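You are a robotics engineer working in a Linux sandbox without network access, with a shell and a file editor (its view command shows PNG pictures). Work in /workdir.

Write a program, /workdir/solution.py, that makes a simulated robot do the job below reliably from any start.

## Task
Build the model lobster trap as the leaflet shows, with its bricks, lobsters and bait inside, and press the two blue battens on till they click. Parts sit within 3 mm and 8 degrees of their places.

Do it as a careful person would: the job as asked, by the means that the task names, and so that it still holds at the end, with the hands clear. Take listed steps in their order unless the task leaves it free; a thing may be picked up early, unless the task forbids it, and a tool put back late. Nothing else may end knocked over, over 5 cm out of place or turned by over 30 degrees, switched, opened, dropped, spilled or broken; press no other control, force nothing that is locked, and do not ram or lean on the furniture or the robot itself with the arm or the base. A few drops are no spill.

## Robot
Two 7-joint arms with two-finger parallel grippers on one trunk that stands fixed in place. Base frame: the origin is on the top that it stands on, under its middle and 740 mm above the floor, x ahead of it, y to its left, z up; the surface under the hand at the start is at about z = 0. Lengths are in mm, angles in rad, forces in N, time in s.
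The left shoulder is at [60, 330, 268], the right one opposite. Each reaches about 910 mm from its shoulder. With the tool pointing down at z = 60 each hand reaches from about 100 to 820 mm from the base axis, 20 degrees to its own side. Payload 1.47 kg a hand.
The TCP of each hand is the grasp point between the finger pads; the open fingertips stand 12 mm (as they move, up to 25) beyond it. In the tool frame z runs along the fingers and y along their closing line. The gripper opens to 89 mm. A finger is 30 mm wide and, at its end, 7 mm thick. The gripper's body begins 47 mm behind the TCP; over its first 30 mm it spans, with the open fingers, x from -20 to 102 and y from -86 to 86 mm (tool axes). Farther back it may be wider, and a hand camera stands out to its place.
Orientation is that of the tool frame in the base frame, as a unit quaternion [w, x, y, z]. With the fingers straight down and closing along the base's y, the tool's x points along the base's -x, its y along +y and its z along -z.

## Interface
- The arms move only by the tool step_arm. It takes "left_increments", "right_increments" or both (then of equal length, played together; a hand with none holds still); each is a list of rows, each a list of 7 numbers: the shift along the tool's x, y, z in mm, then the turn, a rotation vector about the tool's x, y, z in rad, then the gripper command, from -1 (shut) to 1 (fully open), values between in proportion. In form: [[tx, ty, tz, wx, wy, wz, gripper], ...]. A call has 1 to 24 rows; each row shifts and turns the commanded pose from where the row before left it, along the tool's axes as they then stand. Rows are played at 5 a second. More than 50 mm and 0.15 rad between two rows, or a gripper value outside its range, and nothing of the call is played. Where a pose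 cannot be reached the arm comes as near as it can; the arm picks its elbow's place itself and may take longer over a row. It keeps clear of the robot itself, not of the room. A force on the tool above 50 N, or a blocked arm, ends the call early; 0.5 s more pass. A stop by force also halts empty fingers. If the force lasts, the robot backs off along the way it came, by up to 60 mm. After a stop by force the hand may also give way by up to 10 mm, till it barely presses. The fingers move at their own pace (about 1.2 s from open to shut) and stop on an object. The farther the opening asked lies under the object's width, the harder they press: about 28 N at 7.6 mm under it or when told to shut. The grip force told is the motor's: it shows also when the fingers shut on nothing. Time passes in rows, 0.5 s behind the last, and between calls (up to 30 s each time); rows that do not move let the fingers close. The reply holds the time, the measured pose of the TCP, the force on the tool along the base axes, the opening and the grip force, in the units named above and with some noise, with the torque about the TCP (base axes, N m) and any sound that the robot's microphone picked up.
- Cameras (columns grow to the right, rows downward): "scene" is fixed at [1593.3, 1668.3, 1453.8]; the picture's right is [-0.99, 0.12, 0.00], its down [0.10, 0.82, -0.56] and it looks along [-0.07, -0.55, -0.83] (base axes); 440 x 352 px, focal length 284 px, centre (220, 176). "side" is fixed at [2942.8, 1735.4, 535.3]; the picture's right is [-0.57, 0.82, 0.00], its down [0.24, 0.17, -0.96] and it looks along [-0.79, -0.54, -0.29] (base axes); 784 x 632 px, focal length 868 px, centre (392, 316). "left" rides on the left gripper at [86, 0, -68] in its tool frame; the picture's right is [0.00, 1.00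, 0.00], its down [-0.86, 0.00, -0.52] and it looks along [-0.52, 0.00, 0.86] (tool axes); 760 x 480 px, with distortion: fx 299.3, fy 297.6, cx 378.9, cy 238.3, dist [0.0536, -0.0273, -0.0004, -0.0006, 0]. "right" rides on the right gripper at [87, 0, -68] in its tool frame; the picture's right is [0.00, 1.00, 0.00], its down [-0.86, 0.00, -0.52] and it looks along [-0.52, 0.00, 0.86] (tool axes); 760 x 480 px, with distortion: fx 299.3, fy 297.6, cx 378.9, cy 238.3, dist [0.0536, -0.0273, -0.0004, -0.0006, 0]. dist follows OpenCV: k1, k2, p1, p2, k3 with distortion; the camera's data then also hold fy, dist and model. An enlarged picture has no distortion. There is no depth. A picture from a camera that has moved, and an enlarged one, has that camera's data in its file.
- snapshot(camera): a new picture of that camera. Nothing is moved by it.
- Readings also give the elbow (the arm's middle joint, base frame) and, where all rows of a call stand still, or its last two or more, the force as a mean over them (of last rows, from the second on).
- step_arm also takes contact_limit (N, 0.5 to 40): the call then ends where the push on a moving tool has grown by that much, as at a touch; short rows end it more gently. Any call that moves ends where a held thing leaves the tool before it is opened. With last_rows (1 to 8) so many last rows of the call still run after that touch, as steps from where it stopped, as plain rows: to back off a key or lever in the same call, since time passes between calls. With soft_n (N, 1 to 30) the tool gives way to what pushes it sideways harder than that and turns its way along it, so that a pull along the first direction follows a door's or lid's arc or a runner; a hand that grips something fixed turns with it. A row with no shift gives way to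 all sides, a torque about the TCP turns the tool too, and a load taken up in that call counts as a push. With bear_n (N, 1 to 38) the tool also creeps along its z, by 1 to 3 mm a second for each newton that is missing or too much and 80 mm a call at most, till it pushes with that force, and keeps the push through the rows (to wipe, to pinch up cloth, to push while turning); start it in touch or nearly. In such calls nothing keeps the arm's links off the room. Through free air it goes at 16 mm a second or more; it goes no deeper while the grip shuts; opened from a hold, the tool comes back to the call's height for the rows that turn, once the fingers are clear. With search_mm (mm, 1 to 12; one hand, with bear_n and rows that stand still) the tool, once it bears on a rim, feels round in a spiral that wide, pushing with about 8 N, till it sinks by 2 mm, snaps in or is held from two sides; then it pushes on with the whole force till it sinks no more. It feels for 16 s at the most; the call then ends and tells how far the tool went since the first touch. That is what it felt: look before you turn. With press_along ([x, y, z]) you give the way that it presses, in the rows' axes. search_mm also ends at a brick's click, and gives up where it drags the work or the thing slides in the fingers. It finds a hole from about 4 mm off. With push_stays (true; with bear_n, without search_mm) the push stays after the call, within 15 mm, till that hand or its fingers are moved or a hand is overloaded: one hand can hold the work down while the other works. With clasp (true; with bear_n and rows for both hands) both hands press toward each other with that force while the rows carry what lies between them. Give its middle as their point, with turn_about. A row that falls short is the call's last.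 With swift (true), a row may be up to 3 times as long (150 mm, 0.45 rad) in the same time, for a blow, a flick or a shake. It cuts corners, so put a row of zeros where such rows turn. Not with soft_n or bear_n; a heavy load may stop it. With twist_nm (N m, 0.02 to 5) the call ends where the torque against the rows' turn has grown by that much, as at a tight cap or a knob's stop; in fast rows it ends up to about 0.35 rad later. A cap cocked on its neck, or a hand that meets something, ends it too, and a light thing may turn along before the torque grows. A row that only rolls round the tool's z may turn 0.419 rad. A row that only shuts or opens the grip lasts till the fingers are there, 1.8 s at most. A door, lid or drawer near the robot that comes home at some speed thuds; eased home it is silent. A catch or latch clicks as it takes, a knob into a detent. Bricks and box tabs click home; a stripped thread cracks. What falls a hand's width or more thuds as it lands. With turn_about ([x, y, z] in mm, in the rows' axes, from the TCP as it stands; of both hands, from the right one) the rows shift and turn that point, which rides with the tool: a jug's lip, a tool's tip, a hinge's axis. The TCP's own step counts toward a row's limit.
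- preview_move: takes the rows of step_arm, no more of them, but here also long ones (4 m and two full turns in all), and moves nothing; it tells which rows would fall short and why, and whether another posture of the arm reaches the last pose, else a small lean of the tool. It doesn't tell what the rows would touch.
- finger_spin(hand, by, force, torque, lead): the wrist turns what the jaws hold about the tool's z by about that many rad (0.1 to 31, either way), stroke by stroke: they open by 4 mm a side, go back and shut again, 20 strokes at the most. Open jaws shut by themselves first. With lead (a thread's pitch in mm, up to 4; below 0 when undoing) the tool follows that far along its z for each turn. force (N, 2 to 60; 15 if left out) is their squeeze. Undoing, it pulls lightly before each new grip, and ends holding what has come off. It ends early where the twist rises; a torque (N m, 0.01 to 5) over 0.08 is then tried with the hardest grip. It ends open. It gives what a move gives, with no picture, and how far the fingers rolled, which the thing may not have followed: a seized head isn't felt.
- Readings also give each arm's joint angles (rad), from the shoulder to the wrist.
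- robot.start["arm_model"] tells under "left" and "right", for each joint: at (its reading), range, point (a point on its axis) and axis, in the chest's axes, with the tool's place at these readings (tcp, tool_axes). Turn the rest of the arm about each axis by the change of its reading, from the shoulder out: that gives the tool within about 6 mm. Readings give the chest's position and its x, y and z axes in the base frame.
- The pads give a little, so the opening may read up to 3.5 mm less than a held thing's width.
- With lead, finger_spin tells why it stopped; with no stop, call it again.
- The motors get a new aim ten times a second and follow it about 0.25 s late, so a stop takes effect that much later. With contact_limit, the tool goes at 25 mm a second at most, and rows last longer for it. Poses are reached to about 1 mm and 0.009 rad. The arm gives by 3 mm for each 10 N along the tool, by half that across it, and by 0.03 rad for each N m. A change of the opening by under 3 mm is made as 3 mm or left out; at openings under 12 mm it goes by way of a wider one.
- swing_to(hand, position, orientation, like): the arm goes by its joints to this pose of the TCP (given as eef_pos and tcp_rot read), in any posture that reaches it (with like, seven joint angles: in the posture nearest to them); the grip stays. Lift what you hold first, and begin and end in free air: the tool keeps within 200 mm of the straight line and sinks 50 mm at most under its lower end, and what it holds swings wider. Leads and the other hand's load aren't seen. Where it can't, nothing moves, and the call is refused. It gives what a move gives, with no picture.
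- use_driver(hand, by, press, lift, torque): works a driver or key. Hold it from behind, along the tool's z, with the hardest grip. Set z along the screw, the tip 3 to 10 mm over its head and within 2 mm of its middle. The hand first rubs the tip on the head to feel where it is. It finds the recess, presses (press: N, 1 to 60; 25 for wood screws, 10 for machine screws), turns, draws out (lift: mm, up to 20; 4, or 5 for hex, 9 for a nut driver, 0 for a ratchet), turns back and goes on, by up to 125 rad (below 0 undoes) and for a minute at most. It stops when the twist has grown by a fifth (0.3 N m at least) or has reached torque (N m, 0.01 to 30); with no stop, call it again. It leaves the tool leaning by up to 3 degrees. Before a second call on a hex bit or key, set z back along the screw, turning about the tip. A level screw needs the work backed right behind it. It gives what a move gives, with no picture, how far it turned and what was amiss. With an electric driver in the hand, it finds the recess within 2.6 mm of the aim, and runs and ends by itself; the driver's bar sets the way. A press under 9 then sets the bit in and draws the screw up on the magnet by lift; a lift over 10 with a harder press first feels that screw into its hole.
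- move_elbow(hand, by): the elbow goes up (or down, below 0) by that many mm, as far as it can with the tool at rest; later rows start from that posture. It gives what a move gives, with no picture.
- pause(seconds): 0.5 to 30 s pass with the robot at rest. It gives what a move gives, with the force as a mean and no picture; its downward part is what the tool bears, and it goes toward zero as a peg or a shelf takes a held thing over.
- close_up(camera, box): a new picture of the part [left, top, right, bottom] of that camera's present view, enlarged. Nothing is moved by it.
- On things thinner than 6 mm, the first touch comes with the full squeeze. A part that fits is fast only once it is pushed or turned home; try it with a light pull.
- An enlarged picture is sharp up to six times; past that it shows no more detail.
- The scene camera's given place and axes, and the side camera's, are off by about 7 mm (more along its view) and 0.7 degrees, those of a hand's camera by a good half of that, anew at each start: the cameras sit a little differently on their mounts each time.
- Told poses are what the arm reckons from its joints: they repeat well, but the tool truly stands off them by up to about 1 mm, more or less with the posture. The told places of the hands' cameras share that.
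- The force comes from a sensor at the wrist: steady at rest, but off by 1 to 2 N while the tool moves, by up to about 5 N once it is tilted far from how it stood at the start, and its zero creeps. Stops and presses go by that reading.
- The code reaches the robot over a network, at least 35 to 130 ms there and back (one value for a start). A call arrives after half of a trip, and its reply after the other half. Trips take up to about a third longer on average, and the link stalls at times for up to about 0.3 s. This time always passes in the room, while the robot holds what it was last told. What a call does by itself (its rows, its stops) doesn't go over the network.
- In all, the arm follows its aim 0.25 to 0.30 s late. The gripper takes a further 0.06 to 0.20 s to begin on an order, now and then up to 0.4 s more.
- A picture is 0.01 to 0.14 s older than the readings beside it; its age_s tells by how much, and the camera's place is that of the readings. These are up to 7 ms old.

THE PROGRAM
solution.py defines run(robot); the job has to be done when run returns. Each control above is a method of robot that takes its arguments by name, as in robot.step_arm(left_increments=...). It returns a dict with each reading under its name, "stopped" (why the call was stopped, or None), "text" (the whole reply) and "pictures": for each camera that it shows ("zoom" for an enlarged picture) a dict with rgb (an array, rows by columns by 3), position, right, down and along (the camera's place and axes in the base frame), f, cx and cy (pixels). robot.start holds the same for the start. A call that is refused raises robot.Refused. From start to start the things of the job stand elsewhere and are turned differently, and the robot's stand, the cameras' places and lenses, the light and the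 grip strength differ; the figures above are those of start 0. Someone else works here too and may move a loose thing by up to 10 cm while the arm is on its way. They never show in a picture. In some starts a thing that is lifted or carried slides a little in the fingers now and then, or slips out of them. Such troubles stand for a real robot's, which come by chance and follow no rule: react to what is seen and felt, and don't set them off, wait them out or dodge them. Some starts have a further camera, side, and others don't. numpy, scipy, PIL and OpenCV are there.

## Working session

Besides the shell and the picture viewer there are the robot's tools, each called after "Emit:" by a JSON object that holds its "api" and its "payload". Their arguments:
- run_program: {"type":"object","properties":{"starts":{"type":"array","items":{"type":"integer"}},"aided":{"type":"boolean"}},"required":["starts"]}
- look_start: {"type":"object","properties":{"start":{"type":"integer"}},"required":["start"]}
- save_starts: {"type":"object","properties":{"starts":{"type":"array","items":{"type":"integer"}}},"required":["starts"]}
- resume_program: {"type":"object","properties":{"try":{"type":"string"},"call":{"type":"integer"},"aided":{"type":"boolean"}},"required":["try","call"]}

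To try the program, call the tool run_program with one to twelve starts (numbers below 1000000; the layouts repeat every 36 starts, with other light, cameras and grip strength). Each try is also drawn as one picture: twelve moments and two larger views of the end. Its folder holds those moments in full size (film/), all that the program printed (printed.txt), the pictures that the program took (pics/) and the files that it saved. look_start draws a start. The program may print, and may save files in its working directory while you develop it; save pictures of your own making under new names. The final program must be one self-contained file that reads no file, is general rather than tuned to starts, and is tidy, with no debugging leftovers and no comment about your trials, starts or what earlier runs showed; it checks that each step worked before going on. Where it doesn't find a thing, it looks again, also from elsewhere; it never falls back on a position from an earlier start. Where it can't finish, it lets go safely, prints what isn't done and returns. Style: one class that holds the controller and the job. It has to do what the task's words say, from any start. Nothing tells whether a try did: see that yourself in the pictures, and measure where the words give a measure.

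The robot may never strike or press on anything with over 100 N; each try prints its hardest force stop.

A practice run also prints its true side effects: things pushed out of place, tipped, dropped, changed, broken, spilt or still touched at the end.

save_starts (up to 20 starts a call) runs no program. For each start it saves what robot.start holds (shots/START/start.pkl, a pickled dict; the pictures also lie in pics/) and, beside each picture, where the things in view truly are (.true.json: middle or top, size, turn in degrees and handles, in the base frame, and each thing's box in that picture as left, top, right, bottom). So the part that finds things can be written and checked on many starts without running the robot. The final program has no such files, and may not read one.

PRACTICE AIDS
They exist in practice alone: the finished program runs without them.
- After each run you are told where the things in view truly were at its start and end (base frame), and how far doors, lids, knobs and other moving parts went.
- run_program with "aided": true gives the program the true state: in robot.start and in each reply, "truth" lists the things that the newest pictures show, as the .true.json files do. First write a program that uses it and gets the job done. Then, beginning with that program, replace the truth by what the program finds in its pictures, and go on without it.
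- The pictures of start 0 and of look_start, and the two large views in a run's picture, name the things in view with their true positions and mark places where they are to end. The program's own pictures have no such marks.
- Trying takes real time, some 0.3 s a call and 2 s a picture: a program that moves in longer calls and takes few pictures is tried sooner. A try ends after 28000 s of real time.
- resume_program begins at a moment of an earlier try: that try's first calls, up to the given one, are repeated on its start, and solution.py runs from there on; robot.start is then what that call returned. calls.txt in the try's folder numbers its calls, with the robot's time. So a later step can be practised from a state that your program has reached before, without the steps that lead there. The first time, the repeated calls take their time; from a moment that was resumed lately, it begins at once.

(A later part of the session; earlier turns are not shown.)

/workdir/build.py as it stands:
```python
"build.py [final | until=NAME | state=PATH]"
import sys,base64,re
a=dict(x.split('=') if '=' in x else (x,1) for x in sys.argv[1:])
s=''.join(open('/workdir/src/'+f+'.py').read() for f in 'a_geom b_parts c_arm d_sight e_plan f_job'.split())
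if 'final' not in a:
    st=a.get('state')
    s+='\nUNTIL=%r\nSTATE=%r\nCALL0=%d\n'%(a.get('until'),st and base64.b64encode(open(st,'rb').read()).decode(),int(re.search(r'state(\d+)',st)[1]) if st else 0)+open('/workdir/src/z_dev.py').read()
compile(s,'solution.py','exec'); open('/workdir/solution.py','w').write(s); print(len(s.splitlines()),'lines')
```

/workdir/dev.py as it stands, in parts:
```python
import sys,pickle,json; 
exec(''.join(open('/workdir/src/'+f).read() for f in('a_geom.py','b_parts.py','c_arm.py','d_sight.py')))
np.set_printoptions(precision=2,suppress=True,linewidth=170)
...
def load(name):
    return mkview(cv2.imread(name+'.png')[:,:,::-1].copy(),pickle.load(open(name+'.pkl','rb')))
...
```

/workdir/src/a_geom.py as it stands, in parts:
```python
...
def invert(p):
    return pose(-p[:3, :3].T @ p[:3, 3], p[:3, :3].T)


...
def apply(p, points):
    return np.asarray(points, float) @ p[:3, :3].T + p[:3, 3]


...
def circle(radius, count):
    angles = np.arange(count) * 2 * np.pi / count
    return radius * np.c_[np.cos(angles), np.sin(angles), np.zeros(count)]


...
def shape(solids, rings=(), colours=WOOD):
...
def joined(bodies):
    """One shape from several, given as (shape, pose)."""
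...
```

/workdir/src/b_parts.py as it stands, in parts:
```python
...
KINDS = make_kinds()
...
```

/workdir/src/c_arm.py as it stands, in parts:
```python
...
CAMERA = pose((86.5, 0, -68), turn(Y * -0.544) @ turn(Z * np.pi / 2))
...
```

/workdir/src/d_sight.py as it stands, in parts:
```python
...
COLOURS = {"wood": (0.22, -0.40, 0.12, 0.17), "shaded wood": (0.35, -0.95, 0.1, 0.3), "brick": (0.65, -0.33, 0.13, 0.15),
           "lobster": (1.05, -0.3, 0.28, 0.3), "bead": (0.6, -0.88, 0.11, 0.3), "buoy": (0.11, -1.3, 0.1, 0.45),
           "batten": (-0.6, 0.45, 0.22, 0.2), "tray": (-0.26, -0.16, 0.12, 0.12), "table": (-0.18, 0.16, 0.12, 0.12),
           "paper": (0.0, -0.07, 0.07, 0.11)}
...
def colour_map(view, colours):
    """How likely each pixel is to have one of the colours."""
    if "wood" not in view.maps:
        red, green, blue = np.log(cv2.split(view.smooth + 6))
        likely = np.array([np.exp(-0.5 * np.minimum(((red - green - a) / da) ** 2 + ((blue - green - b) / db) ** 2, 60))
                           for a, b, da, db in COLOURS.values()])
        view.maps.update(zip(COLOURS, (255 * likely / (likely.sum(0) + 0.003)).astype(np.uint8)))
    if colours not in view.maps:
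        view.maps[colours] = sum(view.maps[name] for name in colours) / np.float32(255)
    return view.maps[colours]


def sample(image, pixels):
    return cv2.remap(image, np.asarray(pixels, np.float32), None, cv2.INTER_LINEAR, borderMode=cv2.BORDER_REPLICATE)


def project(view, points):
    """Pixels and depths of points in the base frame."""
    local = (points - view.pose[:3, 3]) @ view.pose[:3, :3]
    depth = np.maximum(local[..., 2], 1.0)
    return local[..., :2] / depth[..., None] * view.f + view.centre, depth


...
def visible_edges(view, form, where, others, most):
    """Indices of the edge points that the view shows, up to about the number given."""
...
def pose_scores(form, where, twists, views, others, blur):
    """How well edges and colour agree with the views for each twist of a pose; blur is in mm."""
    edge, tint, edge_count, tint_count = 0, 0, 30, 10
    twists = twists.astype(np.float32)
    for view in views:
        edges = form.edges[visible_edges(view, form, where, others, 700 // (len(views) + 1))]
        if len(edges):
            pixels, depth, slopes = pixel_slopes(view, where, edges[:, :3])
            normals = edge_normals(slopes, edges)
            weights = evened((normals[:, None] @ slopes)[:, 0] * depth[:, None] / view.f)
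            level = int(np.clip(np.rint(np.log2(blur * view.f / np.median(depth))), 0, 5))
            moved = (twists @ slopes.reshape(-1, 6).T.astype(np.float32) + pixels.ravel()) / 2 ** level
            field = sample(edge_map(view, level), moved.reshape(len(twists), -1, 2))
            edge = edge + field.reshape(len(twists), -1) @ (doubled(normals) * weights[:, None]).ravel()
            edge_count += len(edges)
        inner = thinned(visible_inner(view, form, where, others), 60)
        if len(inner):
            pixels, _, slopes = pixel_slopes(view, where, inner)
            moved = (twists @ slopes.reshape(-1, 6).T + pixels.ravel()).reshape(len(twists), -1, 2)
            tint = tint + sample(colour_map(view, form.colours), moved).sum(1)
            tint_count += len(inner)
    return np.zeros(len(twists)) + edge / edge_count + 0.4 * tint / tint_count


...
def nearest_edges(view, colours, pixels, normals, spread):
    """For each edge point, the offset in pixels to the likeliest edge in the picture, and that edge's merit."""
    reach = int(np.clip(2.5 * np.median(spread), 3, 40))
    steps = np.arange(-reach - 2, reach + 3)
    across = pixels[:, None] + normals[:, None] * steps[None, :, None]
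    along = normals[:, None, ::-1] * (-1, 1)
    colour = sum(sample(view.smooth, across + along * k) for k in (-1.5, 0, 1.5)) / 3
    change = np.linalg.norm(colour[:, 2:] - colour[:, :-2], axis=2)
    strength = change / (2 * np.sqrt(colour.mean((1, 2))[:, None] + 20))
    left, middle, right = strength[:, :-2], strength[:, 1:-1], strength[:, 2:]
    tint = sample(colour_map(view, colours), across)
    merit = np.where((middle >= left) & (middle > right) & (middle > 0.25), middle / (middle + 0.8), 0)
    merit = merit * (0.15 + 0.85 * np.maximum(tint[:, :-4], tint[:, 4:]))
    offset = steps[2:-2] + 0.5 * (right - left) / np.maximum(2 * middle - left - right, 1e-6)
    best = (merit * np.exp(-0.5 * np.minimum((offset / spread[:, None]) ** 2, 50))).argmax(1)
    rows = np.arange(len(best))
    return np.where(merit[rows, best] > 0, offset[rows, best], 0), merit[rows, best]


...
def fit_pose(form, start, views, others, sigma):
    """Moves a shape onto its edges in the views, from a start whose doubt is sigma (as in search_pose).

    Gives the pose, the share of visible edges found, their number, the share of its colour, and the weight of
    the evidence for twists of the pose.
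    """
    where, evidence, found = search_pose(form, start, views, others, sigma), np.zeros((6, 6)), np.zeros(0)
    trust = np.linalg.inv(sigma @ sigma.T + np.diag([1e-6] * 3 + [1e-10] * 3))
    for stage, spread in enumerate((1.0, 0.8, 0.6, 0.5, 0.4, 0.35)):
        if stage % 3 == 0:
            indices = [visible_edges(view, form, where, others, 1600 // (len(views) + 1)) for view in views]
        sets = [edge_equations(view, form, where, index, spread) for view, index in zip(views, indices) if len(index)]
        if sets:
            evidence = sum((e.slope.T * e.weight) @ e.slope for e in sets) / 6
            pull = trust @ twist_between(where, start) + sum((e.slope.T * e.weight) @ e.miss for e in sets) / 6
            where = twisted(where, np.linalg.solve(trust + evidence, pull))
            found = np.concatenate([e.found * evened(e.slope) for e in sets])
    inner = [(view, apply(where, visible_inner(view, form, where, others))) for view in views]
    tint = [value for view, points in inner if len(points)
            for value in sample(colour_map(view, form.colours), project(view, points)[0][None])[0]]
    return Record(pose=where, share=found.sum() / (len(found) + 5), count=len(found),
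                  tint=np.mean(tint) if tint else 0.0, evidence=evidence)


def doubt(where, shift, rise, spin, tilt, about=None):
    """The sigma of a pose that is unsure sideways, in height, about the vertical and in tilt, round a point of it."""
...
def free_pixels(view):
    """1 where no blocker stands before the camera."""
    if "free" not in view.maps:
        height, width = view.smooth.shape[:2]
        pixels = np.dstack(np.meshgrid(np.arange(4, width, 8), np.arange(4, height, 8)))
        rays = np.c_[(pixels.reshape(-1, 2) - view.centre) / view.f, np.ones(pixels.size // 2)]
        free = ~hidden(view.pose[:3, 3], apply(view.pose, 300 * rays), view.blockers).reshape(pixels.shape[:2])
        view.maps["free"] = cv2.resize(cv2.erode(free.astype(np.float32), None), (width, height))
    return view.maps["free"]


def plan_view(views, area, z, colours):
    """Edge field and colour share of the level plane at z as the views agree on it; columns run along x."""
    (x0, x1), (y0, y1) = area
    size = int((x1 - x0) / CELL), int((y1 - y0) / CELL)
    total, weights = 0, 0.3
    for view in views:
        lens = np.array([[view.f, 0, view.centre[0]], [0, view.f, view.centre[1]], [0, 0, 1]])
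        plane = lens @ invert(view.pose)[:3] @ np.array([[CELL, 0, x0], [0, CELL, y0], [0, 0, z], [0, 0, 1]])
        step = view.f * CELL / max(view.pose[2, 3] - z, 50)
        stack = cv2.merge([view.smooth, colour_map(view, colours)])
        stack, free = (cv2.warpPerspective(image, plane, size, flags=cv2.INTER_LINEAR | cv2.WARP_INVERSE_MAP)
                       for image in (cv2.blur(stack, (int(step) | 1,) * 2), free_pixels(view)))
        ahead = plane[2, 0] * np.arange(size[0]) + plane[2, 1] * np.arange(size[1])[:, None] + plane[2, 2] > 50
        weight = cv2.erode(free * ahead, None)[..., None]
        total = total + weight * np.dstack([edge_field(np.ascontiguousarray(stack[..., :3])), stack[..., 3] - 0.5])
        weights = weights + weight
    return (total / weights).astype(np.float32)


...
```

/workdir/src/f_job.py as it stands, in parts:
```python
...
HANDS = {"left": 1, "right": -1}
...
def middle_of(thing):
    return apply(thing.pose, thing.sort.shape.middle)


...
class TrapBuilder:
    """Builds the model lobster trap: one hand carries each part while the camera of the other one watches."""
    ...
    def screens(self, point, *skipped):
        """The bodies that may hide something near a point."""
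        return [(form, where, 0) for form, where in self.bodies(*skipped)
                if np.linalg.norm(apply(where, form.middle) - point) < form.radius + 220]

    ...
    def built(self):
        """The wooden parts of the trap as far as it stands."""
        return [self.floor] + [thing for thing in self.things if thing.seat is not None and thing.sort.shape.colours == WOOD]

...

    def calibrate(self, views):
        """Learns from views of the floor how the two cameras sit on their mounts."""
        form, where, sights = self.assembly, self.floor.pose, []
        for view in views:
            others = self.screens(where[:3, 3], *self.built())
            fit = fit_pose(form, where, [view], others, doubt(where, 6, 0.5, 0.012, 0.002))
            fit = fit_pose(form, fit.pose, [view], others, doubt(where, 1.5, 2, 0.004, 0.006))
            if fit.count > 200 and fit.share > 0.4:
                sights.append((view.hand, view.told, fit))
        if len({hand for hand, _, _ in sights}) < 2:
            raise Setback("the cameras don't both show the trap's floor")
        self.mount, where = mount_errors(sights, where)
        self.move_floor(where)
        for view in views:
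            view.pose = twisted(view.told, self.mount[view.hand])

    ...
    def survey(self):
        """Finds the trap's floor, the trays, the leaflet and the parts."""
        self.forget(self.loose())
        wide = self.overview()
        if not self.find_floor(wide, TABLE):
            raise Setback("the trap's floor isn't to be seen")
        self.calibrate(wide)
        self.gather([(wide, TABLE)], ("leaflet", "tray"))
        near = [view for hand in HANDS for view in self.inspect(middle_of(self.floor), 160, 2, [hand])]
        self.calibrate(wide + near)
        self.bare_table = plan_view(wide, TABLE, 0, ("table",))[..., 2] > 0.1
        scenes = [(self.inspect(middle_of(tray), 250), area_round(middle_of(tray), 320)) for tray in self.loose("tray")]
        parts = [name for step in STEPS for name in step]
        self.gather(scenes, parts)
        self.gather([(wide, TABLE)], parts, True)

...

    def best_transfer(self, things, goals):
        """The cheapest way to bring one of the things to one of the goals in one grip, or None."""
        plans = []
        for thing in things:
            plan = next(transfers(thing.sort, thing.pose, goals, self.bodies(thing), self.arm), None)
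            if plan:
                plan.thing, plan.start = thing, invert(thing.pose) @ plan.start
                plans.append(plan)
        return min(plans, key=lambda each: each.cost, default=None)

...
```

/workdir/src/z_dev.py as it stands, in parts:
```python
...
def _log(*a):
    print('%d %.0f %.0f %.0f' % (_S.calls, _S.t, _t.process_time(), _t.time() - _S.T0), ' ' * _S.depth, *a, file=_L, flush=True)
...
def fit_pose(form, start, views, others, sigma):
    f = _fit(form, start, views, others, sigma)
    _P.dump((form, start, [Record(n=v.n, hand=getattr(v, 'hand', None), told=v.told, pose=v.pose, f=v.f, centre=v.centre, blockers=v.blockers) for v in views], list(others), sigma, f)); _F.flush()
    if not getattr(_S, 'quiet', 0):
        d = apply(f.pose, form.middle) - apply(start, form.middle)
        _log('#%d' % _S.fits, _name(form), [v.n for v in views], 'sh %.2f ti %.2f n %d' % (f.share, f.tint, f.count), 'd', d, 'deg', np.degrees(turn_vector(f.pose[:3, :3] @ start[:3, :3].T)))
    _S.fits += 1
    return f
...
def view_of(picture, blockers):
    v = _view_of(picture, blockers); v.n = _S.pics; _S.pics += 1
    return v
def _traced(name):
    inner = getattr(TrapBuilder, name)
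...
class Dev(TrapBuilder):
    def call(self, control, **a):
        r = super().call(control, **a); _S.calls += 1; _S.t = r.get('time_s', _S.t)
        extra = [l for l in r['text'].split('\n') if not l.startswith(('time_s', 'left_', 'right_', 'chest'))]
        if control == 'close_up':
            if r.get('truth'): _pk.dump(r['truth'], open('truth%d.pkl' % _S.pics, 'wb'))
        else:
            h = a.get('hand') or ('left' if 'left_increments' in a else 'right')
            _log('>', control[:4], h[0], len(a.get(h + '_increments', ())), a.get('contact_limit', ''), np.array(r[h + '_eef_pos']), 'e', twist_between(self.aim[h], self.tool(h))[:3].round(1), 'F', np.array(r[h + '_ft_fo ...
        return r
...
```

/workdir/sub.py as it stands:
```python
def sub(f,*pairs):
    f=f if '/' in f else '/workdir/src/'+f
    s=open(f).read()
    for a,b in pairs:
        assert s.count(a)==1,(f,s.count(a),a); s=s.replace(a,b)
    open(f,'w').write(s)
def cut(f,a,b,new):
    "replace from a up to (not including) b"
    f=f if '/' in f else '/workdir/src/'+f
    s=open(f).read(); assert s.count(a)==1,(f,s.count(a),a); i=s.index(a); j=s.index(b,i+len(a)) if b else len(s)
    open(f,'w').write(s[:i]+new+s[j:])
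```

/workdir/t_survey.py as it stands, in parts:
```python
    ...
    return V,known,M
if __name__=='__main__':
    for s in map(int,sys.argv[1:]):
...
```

```bash
cd /workdir; cut -c1-220 runs/010_start0/log.txt | grep -v "> step" | head -90; grep -n "pick" -A22 runs/010_start0/log.txt | head -30 | cut -c1-220
```

```text
0 0 1 0  survey
2 3 1 3   swing left [405.92 335.88 398.43]
3 4 1 5    > swin l 0  [405.5 335.8 398.5] e [  7.5 -96.4 -26.2] F [-0.9  0.1  0.4] g 88.8 
3 4 1 5   swing right [ 405.92 -335.88  398.43]
4 11 1 11    > swin r 0  [ 405.6 -335.8  398.4] e [  55.3 -333.5  -26.3] F [-0.4 -0.5 -0.4] g 88.8 
12 25 1 32   park left
21 43 1 54   park right
22 46 4 61   locate floor 1 [0, 1, 2, 3, 4, 5, 6, 7] 0.46/0.84[491.  74.  23.]
22 46 4 61   #4 floor [0] sh 0.80 ti 0.90 n 993 d [  3.32 -12.83  -0.28] deg [0.03 0.04 0.08]
22 46 4 61   #5 floor [0] sh 0.80 ti 0.90 n 993 d [ 0.58 -0.95 -1.63] deg [ 0.12  0.15 -0.03]
22 46 4 61   #6 floor [1] sh 0.68 ti 0.86 n 1255 d [-5.09 -1.06 -0.28] deg [ 0.05 -0.01  0.18]
22 46 4 61   #7 floor [1] sh 0.70 ti 0.86 n 1255 d [-0.46 -1.27 -1.79] deg [0.25 0.01 0.01]
22 46 4 61   #8 floor [2] sh 0.73 ti 0.90 n 1342 d [ 4.88  6.63 -0.64] deg [ 0.01 -0.04 -0.01]
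22 46 4 61   #9 floor [2] sh 0.75 ti 0.90 n 1348 d [-1.25 -0.86 -4.75] deg [ 0.11 -0.22 -0.  ]
22 46 4 61   #10 floor [3] sh 0.84 ti 0.90 n 1356 d [13.31 -3.6  -0.46] deg [ 0.01  0.02 -0.14]
22 46 4 61   #11 floor [3] sh 0.86 ti 0.90 n 1356 d [ 0.53 -0.19 -1.94] deg [ 0.04 -0.02  0.  ]
22 46 4 61   #12 floor [4] sh 0.74 ti 0.65 n 452 d [-4.02 -7.46 -0.2 ] deg [-0.02 -0.    0.62]
22 46 4 61   #13 floor [4] sh 0.76 ti 0.64 n 449 d [ 0.6   0.76 -1.38] deg [-0.17  0.04  0.02]
22 46 4 61   #14 floor [5] sh 0.81 ti 0.88 n 965 d [ 3.88 -7.28 -0.13] deg [ 0.   -0.04  0.44]
22 46 4 61   #15 floor [5] sh 0.82 ti 0.88 n 966 d [-0.18  0.27 -0.24] deg [ 0.04 -0.2  -0.03]
22 46 4 61   #16 floor [6] sh 0.82 ti 0.89 n 1333 d [ 4.65 -0.35  0.48] deg [0.08 0.05 0.31]
22 46 4 61   #17 floor [6] sh 0.82 ti 0.90 n 1334 d [ 0.38 -0.69  1.03] deg [0.37 0.12 0.  ]
22 46 4 61   #18 floor [7] sh 0.81 ti 0.90 n 1330 d [-0.11  0.18 -0.59] deg [-0.06  0.06  0.02]
22 46 4 61   #19 floor [7] sh 0.83 ti 0.90 n 1332 d [ 0.51  0.69 -1.77] deg [-0.17  0.2   0.05]
22 46 7 64   locate leaflet 1 [0, 1, 2, 3, 4, 5, 6, 7] 0.77/0.52[194.  29. 136.]
22 46 9 66   locate tray 2 [0, 1, 2, 3, 4, 5, 6, 7] 0.69/0.47[521. 364.   9.] 0.43/0.86[ 556. -231.    9.]
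22 46 9 66   inspect [494.5   70.08  23.  ] 160 2 
27 66 9 89   inspect [494.5   70.08  23.  ] 160 2 
27 66 10 89    park left False
33 82 10 108   #30 floor [0] sh 0.78 ti 0.90 n 1125 d [ 0.79 -0.73 -0.17] deg [0.03 0.02 0.03]
33 82 10 108   #31 floor [0] sh 0.79 ti 0.90 n 1126 d [ 0.19 -0.34 -0.61] deg [0.15 0.02 0.  ]
33 82 10 108   #32 floor [1] sh 0.78 ti 0.90 n 1071 d [-0.  -0.2 -0.1] deg [ 0.02 -0.    0.06]
33 82 10 108   #33 floor [1] sh 0.78 ti 0.90 n 1071 d [-0.15 -0.37 -0.53] deg [ 0.06  0.02 -0.  ]
33 82 10 108   #34 floor [2] sh 0.75 ti 0.90 n 1351 d [-0.19 -0.52 -0.43] deg [ 0.01 -0.03 -0.  ]
33 82 10 108   #35 floor [2] sh 0.77 ti 0.90 n 1351 d [-0.38 -0.3  -1.3 ] deg [ 0.03 -0.03 -0.  ]
33 82 10 108   #36 floor [3] sh 0.86 ti 0.90 n 1356 d [-0.09 -0.31 -0.16] deg [ 0.01  0.01 -0.08]
33 82 10 108   #37 floor [3] sh 0.86 ti 0.90 n 1356 d [ 0.1  -0.08 -0.5 ] deg [ 0.05 -0.02  0.  ]
33 82 10 108   #38 floor [4] sh 0.84 ti 0.91 n 469 d [-0.17  0.81 -0.18] deg [-0.    0.01  0.07]
33 82 10 108   #39 floor [4] sh 0.84 ti 0.91 n 468 d [ 0.33  0.64 -0.84] deg [-0.01  0.08  0.02]
33 82 10 108   #40 floor [5] sh 0.82 ti 0.89 n 840 d [ 0.11  0.35 -0.04] deg [-0.   -0.01  0.04]
33 82 10 108   #41 floor [5] sh 0.82 ti 0.89 n 840 d [-0.06  0.19 -0.18] deg [-0.01 -0.06 -0.01]
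33 82 10 108   #42 floor [6] sh 0.82 ti 0.90 n 1334 d [-0.59  0.48  0.03] deg [0.03 0.01 0.05]
33 82 10 108   #43 floor [6] sh 0.81 ti 0.90 n 1334 d [-0.05  0.04 -0.19] deg [0.16 0.02 0.  ]
33 82 10 108   #44 floor [7] sh 0.83 ti 0.90 n 1330 d [ 0.67  0.18 -0.25] deg [-0.03  0.03 -0.11]
33 82 10 108   #45 floor [7] sh 0.83 ti 0.90 n 1332 d [ 0.18  0.21 -0.53] deg [-0.07  0.06  0.02]
33 82 11 109   #46 floor [8] sh 0.80 ti 0.83 n 1262 d [ 1.18 -1.16 -1.07] deg [-0.02 -0.02 -0.12]
33 82 11 109   #47 floor [8] sh 0.82 ti 0.83 n 1263 d [ 0.03  0.23 -0.58] deg [ 0.06 -0.09 -0.  ]
33 82 11 109   #48 floor [9] sh 0.78 ti 0.85 n 1271 d [ 0.08 -1.68 -1.4 ] deg [ 0.03 -0.08 -0.06]
33 82 11 109   #49 floor [9] sh 0.81 ti 0.85 n 1271 d [-0.2  -0.23 -0.63] deg [-0.03 -0.15  0.03]
33 82 11 109   #50 floor [10] sh 0.78 ti 0.86 n 1309 d [ 0.79 -2.43 -1.86] deg [0.11 0.07 0.06]
33 82 11 109   #51 floor [10] sh 0.85 ti 0.86 n 1311 d [ 0.19 -0.39 -0.87] deg [ 0.13  0.16 -0.06]
33 82 11 109   #52 floor [11] sh 0.82 ti 0.85 n 1299 d [-2.98 -0.02 -1.65] deg [-0.02 -0.06 -0.1 ]
33 82 11 109   #53 floor [11] sh 0.85 ti 0.85 n 1299 d [-0.25  0.15 -0.8 ] deg [ 0.14 -0.06  0.01]
33 82 11 109   inspect [520.73 364.1    8.99] 250
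39 96 11 125   inspect [ 556.18 -230.95    8.93] 250
45 109 13 143   locate side panel 2 [12, 13, 14] 0.21/0.89[756. 501.  52.] 0.19/0.90[746. 524.  52.] 0.08/0.11[688. 379.  52.]
45 109 14 144   locate side panel 2 [15, 16, 17] 0.53/0.80[ 381. -237.   52.] 0.24/0.86[ 776. -313.   52.] 0.19/0.87[ 783. -277.   52.]
45 109 16 146   locate lath 4 [12, 13, 14] 0.38/0.90[763. 443.  30.] 0.32/0.79[734. 180.  30.] 0.28/0.74[735. 464.  30.]
45 109 17 147   locate lath 4 [15, 16, 17] 0.56/0.75[ 488. -228.   30.] 0.48/0.70[ 534. -228.   30.] 0.38/0.92[ 783. -169.   30.] 0.33/0.90[ 783. -373.   30.] 0.40/0.69[ 579. -228.   30.]
45 109 18 148   locate end frame 2 [12, 13, 14] 0.22/0.90[758. 466.  61.] 0.21/0.87[735. 538.  61.] 0.18/0.84[733. 227.  61.]
45 109 19 149   locate end frame 2 [15, 16, 17] 0.21/0.88[ 780. -256.   61.] 0.21/0.87[ 783. -313.   61.] 0.18/0.86[ 742. -441.   61.]
45 109 20 150   locate net frame 1 [12, 13, 14] 0.28/0.87[758. 466.  53.] 0.22/0.85[733. 228.  53.]
45 109 20 150   locate net frame 1 [15, 16, 17] 0.23/0.85[ 788. -313.   53.] 0.19/0.86[ 788. -261.   53.]
45 109 22 152   locate batten 2 [12, 13, 14] 0.40/0.85[431. 459.  30.] 0.40/0.84[442. 416.  33.]
45 109 23 153   locate batten 2 [15, 16, 17] 0.14/0.30[ 441. -240.   23.] 0.17/0.21[ 392. -263.   32.]
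45 109 26 156   locate buoy 1 [12, 13, 14] 0.36/0.75[581. 580.  16.]
45 109 27 157   locate buoy 1 [15, 16, 17] 
45 109 29 159   locate lobster 2 [12, 13, 14] 0.39/0.58[631. 408.  21.] 0.36/0.54[630. 299.  21.]
45 109 30 160   locate lobster 2 [15, 16, 17] 
45 109 32 162   locate brick 2 [12, 13, 14] 0.39/0.67[555. 279.  27.] 0.24/0.70[557. 351.  30.] 0.11/0.01[436. 311.  30.]
45 109 34 164   locate brick 2 [15, 16, 17] 0.14/0.00[ 580. -320.   32.] 0.12/0.00[ 625. -261.   32.] 0.11/0.00[ 625. -321.   32.]
45 109 34 165   locate bead 1 [12, 13, 14] 0.35/0.48[574. 423.  32.]
45 109 34 165   locate bead 1 [15, 16, 17] 0.23/0.07[385.  14.  29.]
45 109 36 166   locate side panel 1 [12, 13, 14] 0.20/0.88[755. 462.  52.] 0.19/0.90[746. 524.  52.]
45 109 37 167   locate side panel 1 [15, 16, 17] 0.26/0.81[ 776. -329.   52.] 0.20/0.86[ 783. -277.   52.]
45 109 38 168   locate end frame 2 [12, 13, 14] 0.22/0.90[758. 466.  61.] 0.21/0.87[735. 538.  61.] 0.18/0.84[733. 227.  61.]
45 109 39 169   locate end frame 2 [15, 16, 17] 0.20/0.89[ 780. -255.   61.] 0.21/0.87[ 786. -313.   61.] 0.18/0.86[ 742. -441.   61.]
45 109 39 169   locate net frame 1 [12, 13, 14] 0.22/0.85[733. 228.  53.] 0.21/0.85[735. 538.  53.]
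45 109 40 170   locate net frame 1 [15, 16, 17] 0.17/0.87[ 785. -357.   53.] 0.17/0.81[ 743. -440.   53.]
45 109 42 172   locate buoy 1 [12, 13, 14] 0.36/0.75[581. 580.  16.]
45 109 44 174   locate buoy 1 [15, 16, 17] 
45 109 46 176   locate lobster 2 [12, 13, 14] 0.39/0.58[631. 408.  21.] 0.36/0.54[630. 299.  21.]
45 109 47 177   locate lobster 2 [15, 16, 17] 
45 109 49 179   locate brick 2 [12, 13, 14] 0.39/0.67[555. 279.  27.] 0.24/0.70[557. 351.  30.] 0.11/0.01[436. 311.  30.]
45 109 51 181   locate brick 2 [15, 16, 17] 0.14/0.00[ 580. -320.   32.] 0.12/0.00[ 625. -261.   32.] 0.11/0.00[ 625. -321.   32.]
45 109 51 181   locate bead 1 [12, 13, 14] 0.35/0.48[574. 423.  32.]
45 109 51 181   locate bead 1 [15, 16, 17] 0.23/0.07[385.  14.  29.]
45 109 51 181  STATE 45 rss 505
45 109 51 181  fit_in bead [-57.5   0.    5. ]
45 109 53 183   plan ('left', np.float64(0.2), 24, 34, array([574.39, 423.05,  32.01]), 'tip', np.float64(9.0), array([-0.,  0., -1.]))
119:47 147 53 218   pick 
120-48 152 53 222    > step l 15  [573.1 423.4 147. ] e [-1.2  0.6  0.4] F [ 0.  -0.1 -0.4] g 34.4 left joints allow a turn about the tool's z of: [2.094, -4.538]
121-49 152 53 224    #265 bead [18] sh 0.75 ti 0.91 n 86 d [-7.4   9.39  0.07] deg [-0.   -0.01 -0.  ]
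122-50 153 53 225    > step l 1  [573.3 423.6 159.7] e [-1.2  0.3 -0.3] F [-0.3 -0.2 -0.1] g 34.4 left joints allow a turn about the tool's z of: [2.094, -4.538]
123-50 153 53 225    review [566.98 432.43  32.07]
124-50 153 53 225     inspect [566.98 432.43  20.  ] 200
125-51 157 53 229      > step l 13  [549.7 339.7 257. ] e [0.2 0.9 0.3] F [ 0.  -0.3 -0.5] g 88.8 left joints allow a turn about the tool's z of: [1.047, -4.887]
126-53 162 53 234      > step l 21  [655.  464.9 257. ] e [-0.3 -0.4  0.3] F [ 0.1 -0.2  0. ] g 88.8 left joints allow a turn about the tool's z of: [3.142, -3.316]
127-55 166 53 239      > step l 18  [519.1 514.1 257.2] e [ 0.6 -0.6  0.2] F [ 0.  -0.5 -0.1] g 88.8 left joints allow a turn about the tool's z of: [4.887, -1.222]
128-56 166 53 240     #266 tray [19, 20, 21] sh 0.17 ti 0.48 n 691 d [-2.2  -5.53  0.06] deg [0.09 0.07 0.63]
129-56 166 53 240     #267 lath [19, 20, 21] sh 0.16 ti 0.61 n 558 d [-0.86  0.14 -0.01] deg [-0.    0.    0.52]
130-56 166 53 240     #268 batten [19, 20, 21] sh 0.31 ti 0.80 n 758 d [ 1.65  1.33 -0.02] deg [ 0.01 -0.    0.17]
131-56 166 53 240     #269 batten [19, 20, 21] sh 0.32 ti 0.77 n 758 d [ 2.01  1.86 -0.15] deg [ 0.02  0.04 -0.2 ]
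132-56 166 53 240     #270 end frame [19, 20, 21] sh 0.10 ti 0.85 n 676 d [ 2.4  -0.69  0.03] deg [ 0.01  0.03 -0.33]
133-56 166 54 240     #271 buoy [19, 20, 21] sh 0.32 ti 0.67 n 500 d [-1.97 -1.83  0.03] deg [-0.    0.   -0.23]
134-56 166 54 240     #272 lobster [19, 20, 21] sh 0.35 ti 0.57 n 717 d [-2.05 -1.56  0.02] deg [-0.01  0.01 -0.47]
135-56 166 54 240     #273 lobster [19, 20, 21] sh 0.31 ti 0.59 n 747 d [-2.1  -1.72  0.02] deg [ 0.01 -0.01  0.02]
136-56 166 54 240     #274 brick [19, 20, 21] sh 0.32 ti 0.51 n 201 d [-0.38 -0.77 -0.  ] deg [0.   0.   1.43]
137-56 166 54 240     #275 brick [19, 20, 21] sh 0.18 ti 0.71 n 308 d [-0.67  1.44 -0.02] deg [-0.01  0.   -1.51]
138-56 166 54 240     #276 bead [19, 20, 21] sh 0.33 ti 0.57 n 258 d [-6.05 -1.17  0.05] deg [ 0.01 -0.01  0.  ]
139-56 166 55 241     locate tray 1 [19, 20, 21] 0.23/0.65[513. 370.   9.]
140-56 166 58 245     locate lath 1 [19, 20, 21] 0.24/0.71[732. 540.  30.] 0.24/0.69[730. 370.  22.]
141-56 166 61 247     locate end frame 1 [19, 20, 21] 0.32/0.65[444. 270.  61.] 0.23/0.74[430. 315.  61.]
--
153:57 187 72 277   pick 
154-58 191 72 280    > step l 9  [559.6 431.3 146.7] e [ 0.9 -1.   0.7] F [-0.2 -0.5 -0.4] g 33.6 left joints allow a turn about the tool's z of: [5.061, -1.571]
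155-59 191 72 281    #331 bead [22] sh 0.59 ti 0.92 n 86 d [  2.34 -14.37   0.08] deg [0.01 0.   0.  ]
156-60 192 72 282    > step l 1  [559.3 431.3 159.3] e [ 1.1 -1.2  0.1] F [ 0.   0.  -0.2] g 33.6 left joints allow a turn about the tool's z of: [5.061, -1.571]
157-60 192 72 282    review [563.27 416.9   32.19]
158-60 192 72 282     inspect [563.27 416.9   20.  ] 200
```

```bash
cd /workdir; python - <<'E'
from sub import *
sub('f_job.py',("""            others = self.screens(where[:3, 3], *self.built())
            fit = fit_pose(form, where, [view], others, doubt(where, 6, 0.5, 0.012, 0.002))
            fit = fit_pose(form, fit.pose, [view], others, doubt(where, 1.5, 2, 0.004, 0.006))
            if fit.count > 200 and fit.share > 0.4:
""","""            others = self.screens(where[:3, 3], *self.built())
            fit = fit_pose(form, where, [view], others, doubt(where, 6, 0.5, 0.012, 0.002))
            fit = fit_pose(form, fit.pose, [view], others, doubt(where, 1.5, 2, 0.004, 0.006))
            if fit.count > 200 and fit.share > 0.4:
                fit.pose = view.told @ invert(view.pose) @ fit.pose
"""),
("        self.calibrate(wide + near)\n","        self.calibrate(wide + near)\n        near.clear()\n"))
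sub('d_sight.py',('"""How likely each pixel is to have one of the colours."""','"""How likely (0 to 255) each pixel is to have one of the colours."""'),
("""        likely = np.array([np.exp(-0.5 * np.minimum(((red - green - a) / da) ** 2 + ((blue - green - b) / db) ** 2, 60))
                           for a, b, da, db in COLOURS.values()])
        view.maps.update(zip(COLOURS, (255 * likely / (likely.sum(0) + 0.003)).astype(np.uint8)))
    if colours not in view.maps:
        view.maps[colours] = sum(view.maps[name] for name in colours) / np.float32(255)
    return view.maps[colours]
""","""        likely = [np.exp(-0.5 * np.minimum(((red - green - a) / da) ** 2 + ((blue - green - b) / db) ** 2, 60))
                  for a, b, da, db in COLOURS.values()]
        scale = 255 / (sum(likely) + 0.003)
        view.maps.update((name, (each * scale).astype(np.uint8)) for name, each in zip(COLOURS, likely))
    return sum(view.maps[name] for name in colours)
"""),
("tint = tint + sample(colour_map(view, form.colours), moved).sum(1)","tint = tint + sample(colour_map(view, form.colours), moved).sum(1) / 255"),
("tint = sample(colour_map(view, colours), across)","tint = sample(colour_map(view, colours), across) / 255"),
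("tint=np.mean(tint) if tint else 0.0","tint=np.mean(tint) / 255 if tint else 0.0"),
("stack = cv2.merge([view.smooth, colour_map(view, colours)])","stack = cv2.merge([view.smooth, colour_map(view, colours) / np.float32(255)])"),
("""        view.maps["free"] = cv2.resize(cv2.erode(free.astype(np.float32), None), (width, height))
    return view.maps["free"]""","""        view.maps["free"] = cv2.erode(free.astype(np.float32), None)
    return cv2.resize(view.maps["free"], (width, height))"""),
("""    if "free" not in view.maps:
        height, width = view.smooth.shape[:2]
""","""    height, width = view.smooth.shape[:2]
    if "free" not in view.maps:
"""))
sub('z_dev.py',("if not l.startswith(('time_s', 'left_', 'right_', 'chest'))]","if not l.startswith(('time_s', 'left_', 'right_', 'chest', 'left joints allow', 'right joints allow'))]"),
("""    _P.dump((form, start, [Record(n=v.n, hand=getattr(v, 'hand', None), told=v.told, pose=v.pose, f=v.f, centre=v.centre, blockers=v.blockers) for v in views], list(others), sigma, f)); _F.flush()
    if not getattr(_S, 'quiet', 0):
""","""    if not getattr(_S, 'quiet', 0):
        _P.dump((form, start, [(v.n, v.pose) for v in views], list(others), sigma, f)); _F.flush()
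"""),("""start[:3, :3].T)))
    _S.fits += 1""","""start[:3, :3].T)))
        _S.fits += 1"""),
("v.n = _S.pics; _S.pics += 1\n","v.n = _S.pics; _S.pics += 1\n    _P.dump(Record(n=v.n, picture={k: x for k, x in picture.items() if k != 'rgb'}, blockers=blockers)); _F.flush()\n"),
("    def best_transfer(self","    def calibrate(self, views):\n        _S.quiet = 1; super().calibrate(views); _S.quiet = 0; _log('mount', *[m * (1, 1, 1, 1e3, 1e3, 1e3) for m in self.mount.values()], middle_of(self.floor))\n    def best_transfer(self"))
E
cat > rp.py <<'E'
"offline access to a run: R=Run('010_start0'); R.view(n); R.fits[k]; R.show(k)"
import sys,pickle,json,glob,time
exec(''.join(open('/workdir/src/'+f+'.py').read() for f in 'a_geom b_parts c_arm d_sight e_plan f_job'.split()))
np.set_printoptions(precision=2,suppress=True,linewidth=170); cv2.setNumThreads(1)
class Run:
    def __init__(s,name):
        s.dir='/workdir/runs/'+name; s.files=sorted(glob.glob(s.dir+'/pics/*_zoom.png'),key=lambda f:int(f.split('/')[-1].split('_')[0])); s.meta={}; s.fits=[]; s.poses={}
        U=pickle.Unpickler(open(s.dir+'/fits.pkl','rb'))
        try:
            while 1:
                r=U.load()
                if isinstance(r,tuple): s.fits.append(r); s.poses.update({n:p for n,p in r[2] if n not in s.poses})
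                else: s.meta[r.n]=r
        except (EOFError,pickle.UnpicklingError): pass
        s.files=s.files[len(s.files)-len(s.meta):]
    def view(s,n,where=None):
        m=s.meta[n]; rgb=cv2.imread(s.files[n])[:,:,::-1].copy(); v=view_of(dict(m.picture,rgb=rgb),m.blockers); v.rgb=rgb; v.n=n
        v.hand=min(zip(HANDS,m.blockers),key=lambda b:np.linalg.norm((b[1][1]@CAMERA-v.told)[:3,3]))[0]
        v.pose=where if where is not None else s.poses.get(n,v.told); return v
    def state(s,k=None):
        fs=sorted(glob.glob(s.dir+'/state*.pkl'),key=lambda f:int(f.split('state')[-1][:-4])); d=pickle.load(open(fs[0] if k is None else s.dir+'/state%d.pkl'%k,'rb'))
        b=TrapBuilder.__new__(TrapBuilder); b.arm,b.mount,b.aim,b.opening,b.load=d['arm'],d['mount'],d['aim'],d['opening'],None
        b.bare_table=np.unpackbits(d['bare'])[:np.prod(d['bshape'])].reshape(d['bshape'])>0
        b.things=[Record(sort=KINDS[n],pose=p,seat=q) for n,p,q in d['things']]; b.floor=next(t for t in b.things if t.sort.name=='floor')
        b.assembly=joined([(t.sort.shape,invert(b.floor.pose)@t.pose) for t in b.built()]); return b
    def args(s,k):
        form,start,vs,others,sigma,f=s.fits[k]; return form,start,[s.view(n,p) for n,p in vs],others,sigma
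    def show(s,*ks):
        ims=[]
        for k in ks:
            form,start,vs,others,sigma=s.args(k); ims+=[draw(v,[(form,s.fits[k][5].pose)],others) for v in vs]
        montage(ims)
def draw(view,items,others=(),col=(0,255,0)):
    im=view.rgb[:,:,::-1].copy()
    for form,where in items:
        idx=visible_edges(view,form,where,list(others)+[(f,w,-.25) for f,w in items if w is not where],5000)
        for p in project(view,apply(where,form.edges[idx,:3]))[0]: cv2.circle(im,tuple(int(round(c*16)) for c in p),12,col,-1,cv2.LINE_AA,4)
    cv2.putText(im,str(view.n),(5,20),0,.7,(0,255,255),2); return im
def montage(ims,cols=2,out='/workdir/v/a.png'):
    cols=min(cols,len(ims)); ims=ims+[0*ims[0]]*(-len(ims)%cols); im=np.vstack([np.hstack(ims[i:i+cols]) for i in range(0,len(ims),cols)])
    cv2.imwrite(out,im if im.shape[1]<1600 else cv2.resize(im,None,fx=1520/im.shape[1],fy=1520/im.shape[1],interpolation=cv2.INTER_AREA))
if __name__=='__main__':
    R=Run(sys.argv[1])
    if sys.argv[2]=='v': montage([draw(R.view(int(n)),[]) for n in sys.argv[3:]])
    else: R.show(*map(int,sys.argv[2:]))
E
python build.py until=brick; (for i in $(seq 60); do echo $(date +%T) $(free -m | sed -n 2p) $(ps -eo rss,pcpu,cmd --sort=-rss | sed -n 2,3p | cut -c1-80); sleep 15; done > v/mon.txt 2>&1 &) ; free -m
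```

```text
1676 lines
               total        used        free      shared  buff/cache   available
Mem:            3984         232        3844          13          62        3752
Swap:              0           0           0
```

Emit:
{"api": "run_program", "payload": {"starts": [0,2,4]}}

```text
start 0: the program ran to its end; ended at 222 s after 105 calls; force stops 0; side effects: lt bait is still touched; picture: runs/011_start0/film.png
truly, at the start (base frame, mm): trap floor middle [495.0, 69.0, 23.0], turned 166.0 degrees; side panel middle [433.0, -234.0, 52.0], turned 90.0 degrees; side panel middle [383.0, -234.0, 52.0], turned 90.0 degrees; top lath middle [629.0, -233.0, 30.0], turned 90.0 degrees; top lath middle [583.0, -234.0, 30.0], turned 90.0 degrees; top lath middle [537.0, -234.0, 30.0], turned 90.0 degrees; top lath middle [491.0, -234.0, 30.0], turned 90.0 degrees; end frame middle [435.0, 265.0, 61.0], turned 90.0 degrees; end frame middle [435.0, 355.0, 61.0], turned 90.0 degrees; net frame middle [435.0, 310.0, 53.0], turned 90.0 degrees; ballast brick middle [560.0, 270.0, 27.0], turned 90.0 degrees; toy lobster middle [635.0, 290.0, 21.0], turned 90.0 degrees; ballast brick middle [560.0, 355.0, 27.0], turned 90.0 degrees; toy lobster middle [635.0, 400.0, 21.0], turned 90.0 degrees; bait bead middle [565.0, 425.0, 32.0], turned 90.0 degrees; model buoy middle [584.0, 575.0, 15.0], turned 179.0 degrees
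truly, at the end (base frame, mm): trap floor middle [495.0, 69.0, 23.0], turned 166.0 degrees; side panel middle [433.0, -234.0, 52.0], turned 90.0 degrees; side panel middle [383.0, -234.0, 52.0], turned 90.0 degrees; top lath middle [629.0, -233.0, 30.0], turned 90.0 degrees; top lath middle [583.0, -234.0, 30.0], turned 90.0 degrees; top lath middle [537.0, -234.0, 30.0], turned 90.0 degrees; top lath middle [491.0, -234.0, 30.0], turned 90.0 degrees; end frame middle [435.0, 265.0, 61.0], turned 90.0 degrees; end frame middle [435.0, 355.0, 61.0], turned 90.0 degrees; net frame middle [435.0, 310.0, 53.0], turned 90.0 degrees; ballast brick middle [560.0, 270.0, 27.0], turned 90.0 degrees; toy lobster middle [635.0, 290.0, 21.0], turned 90.0 degrees; ballast brick middle [560.0, 355.0, 27.0], turned 90.0 degrees; toy lobster middle [635.0, 400.0, 21.0], turned 90.0 degrees; bait bead middle [552.0, 59.0, 66.0], turned -125.0 degrees; model buoy middle [584.0, 575.0, 15.0], turned 179.0 degrees
Not finished: the bead doesn't go into its seat

start 2: the program ran to its end; ended at 300 s after 141 calls; force stops 0; side effects: none; picture: runs/011_start2/film.png
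truly, at the start (base frame, mm): trap floor middle [477.0, -39.0, 23.0], turned 91.0 degrees; side panel middle [434.0, -352.0, 52.0], turned 90.0 degrees; side panel middle [384.0, -352.0, 52.0], turned 90.0 degrees; top lath middle [630.0, -353.0, 30.0], turned 90.0 degrees; top lath middle [584.0, -353.0, 30.0], turned 90.0 degrees; top lath middle [538.0, -352.0, 30.0], turned 90.0 degrees; top lath middle [492.0, -352.0, 30.0], turned 90.0 degrees; end frame middle [431.0, 168.0, 61.0], turned 87.0 degrees; end frame middle [436.0, 258.0, 61.0], turned 87.0 degrees; net frame middle [433.0, 213.0, 53.0], turned 87.0 degrees; ballast brick middle [708.0, 317.0, 9.0], turned 94.0 degrees; toy lobster middle [632.0, 182.0, 21.0], turned 87.0 degrees; ballast brick middle [543.0, 170.0, 27.0], turned 157.0 degrees; toy lobster middle [638.0, 292.0, 21.0], turned 87.0 degrees; bait bead middle [557.0, 331.0, 32.0], turned -96.0 degrees; model buoy middle [573.0, 370.0, 53.0], turned 87.0 degrees
truly, at the end (base frame, mm): trap floor middle [478.0, -39.0, 23.0], turned 91.0 degrees; side panel middle [434.0, -352.0, 52.0], turned 90.0 degrees; side panel middle [384.0, -352.0, 52.0], turned 90.0 degrees; top lath middle [630.0, -353.0, 30.0], turned 90.0 degrees; top lath middle [584.0, -353.0, 30.0], turned 90.0 degrees; top lath middle [538.0, -352.0, 30.0], turned 90.0 degrees; top lath middle [492.0, -352.0, 30.0], turned 90.0 degrees; end frame middle [431.0, 168.0, 61.0], turned 87.0 degrees; end frame middle [436.0, 258.0, 61.0], turned 87.0 degrees; net frame middle [433.0, 213.0, 53.0], turned 87.0 degrees; ballast brick middle [708.0, 317.0, 9.0], turned 94.0 degrees; toy lobster middle [512.0, 17.0, 19.0], turned 90.0 degrees; ballast brick middle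 [543.0, 170.0, 27.0], turned 157.0 degrees; toy lobster middle [441.0, 16.0, 19.0], turned 91.0 degrees; bait bead middle [478.0, -97.0, 20.0], turned 166.0 degrees; model buoy middle [573.0, 370.0, 53.0], turned 87.0 degrees

start 4: the program ran to its end; ended at 208 s after 101 calls; force stops 0; side effects: lt bait is still touched; picture: runs/011_start4/film.png
truly, at the start (base frame, mm): trap floor middle [511.0, 76.0, 23.0], turned 95.0 degrees; side panel middle [448.0, -253.0, 52.0], turned 90.0 degrees; side panel middle [398.0, -253.0, 52.0], turned 90.0 degrees; top lath middle [644.0, -253.0, 30.0], turned 90.0 degrees; top lath middle [598.0, -253.0, 30.0], turned 90.0 degrees; top lath middle [552.0, -253.0, 30.0], turned 90.0 degrees; top lath middle [506.0, -253.0, 30.0], turned 90.0 degrees; end frame middle [435.0, 265.0, 61.0], turned 90.0 degrees; end frame middle [435.0, 355.0, 61.0], turned 90.0 degrees; net frame middle [435.0, 310.0, 53.0], turned 90.0 degrees; ballast brick middle [560.0, 270.0, 27.0], turned 90.0 degrees; toy lobster middle [635.0, 290.0, 21.0], turned 90.0 degrees; ballast brick middle [560.0, 355.0, 27.0], turned 90.0 degrees; toy lobster middle [635.0, 400.0, 21.0], turned 90.0 degrees; bait bead middle [561.0, 414.0, 32.0], turned -80.0 degrees; model buoy middle [619.0, 574.0, 15.0], turned -1.0 degrees
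truly, at the end (base frame, mm): trap floor middle [512.0, 75.0, 23.0], turned 95.0 degrees; side panel middle [448.0, -253.0, 52.0], turned 90.0 degrees; side panel middle [398.0, -253.0, 52.0], turned 90.0 degrees; top lath middle [644.0, -253.0, 30.0], turned 90.0 degrees; top lath middle [598.0, -253.0, 30.0], turned 90.0 degrees; top lath middle [552.0, -253.0, 30.0], turned 90.0 degrees; top lath middle [506.0, -253.0, 30.0], turned 90.0 degrees; end frame middle [435.0, 265.0, 61.0], turned 90.0 degrees; end frame middle [435.0, 355.0, 61.0], turned 90.0 degrees; net frame middle [435.0, 310.0, 53.0], turned 90.0 degrees; ballast brick middle [560.0, 270.0, 27.0], turned 90.0 degrees; toy lobster middle [635.0, 290.0, 21.0], turned 90.0 degrees; ballast brick middle [560.0, 355.0, 27.0], turned 90.0 degrees; toy lobster middle [635.0, 400.0, 21.0], turned 90.0 degrees; bait bead middle [521.0, 19.0, 66.0], turned 162.0 degrees; model buoy middle [619.0, 574.0, 15.0], turned -1.0 degrees
Not finished: the bead doesn't go into its seat
```

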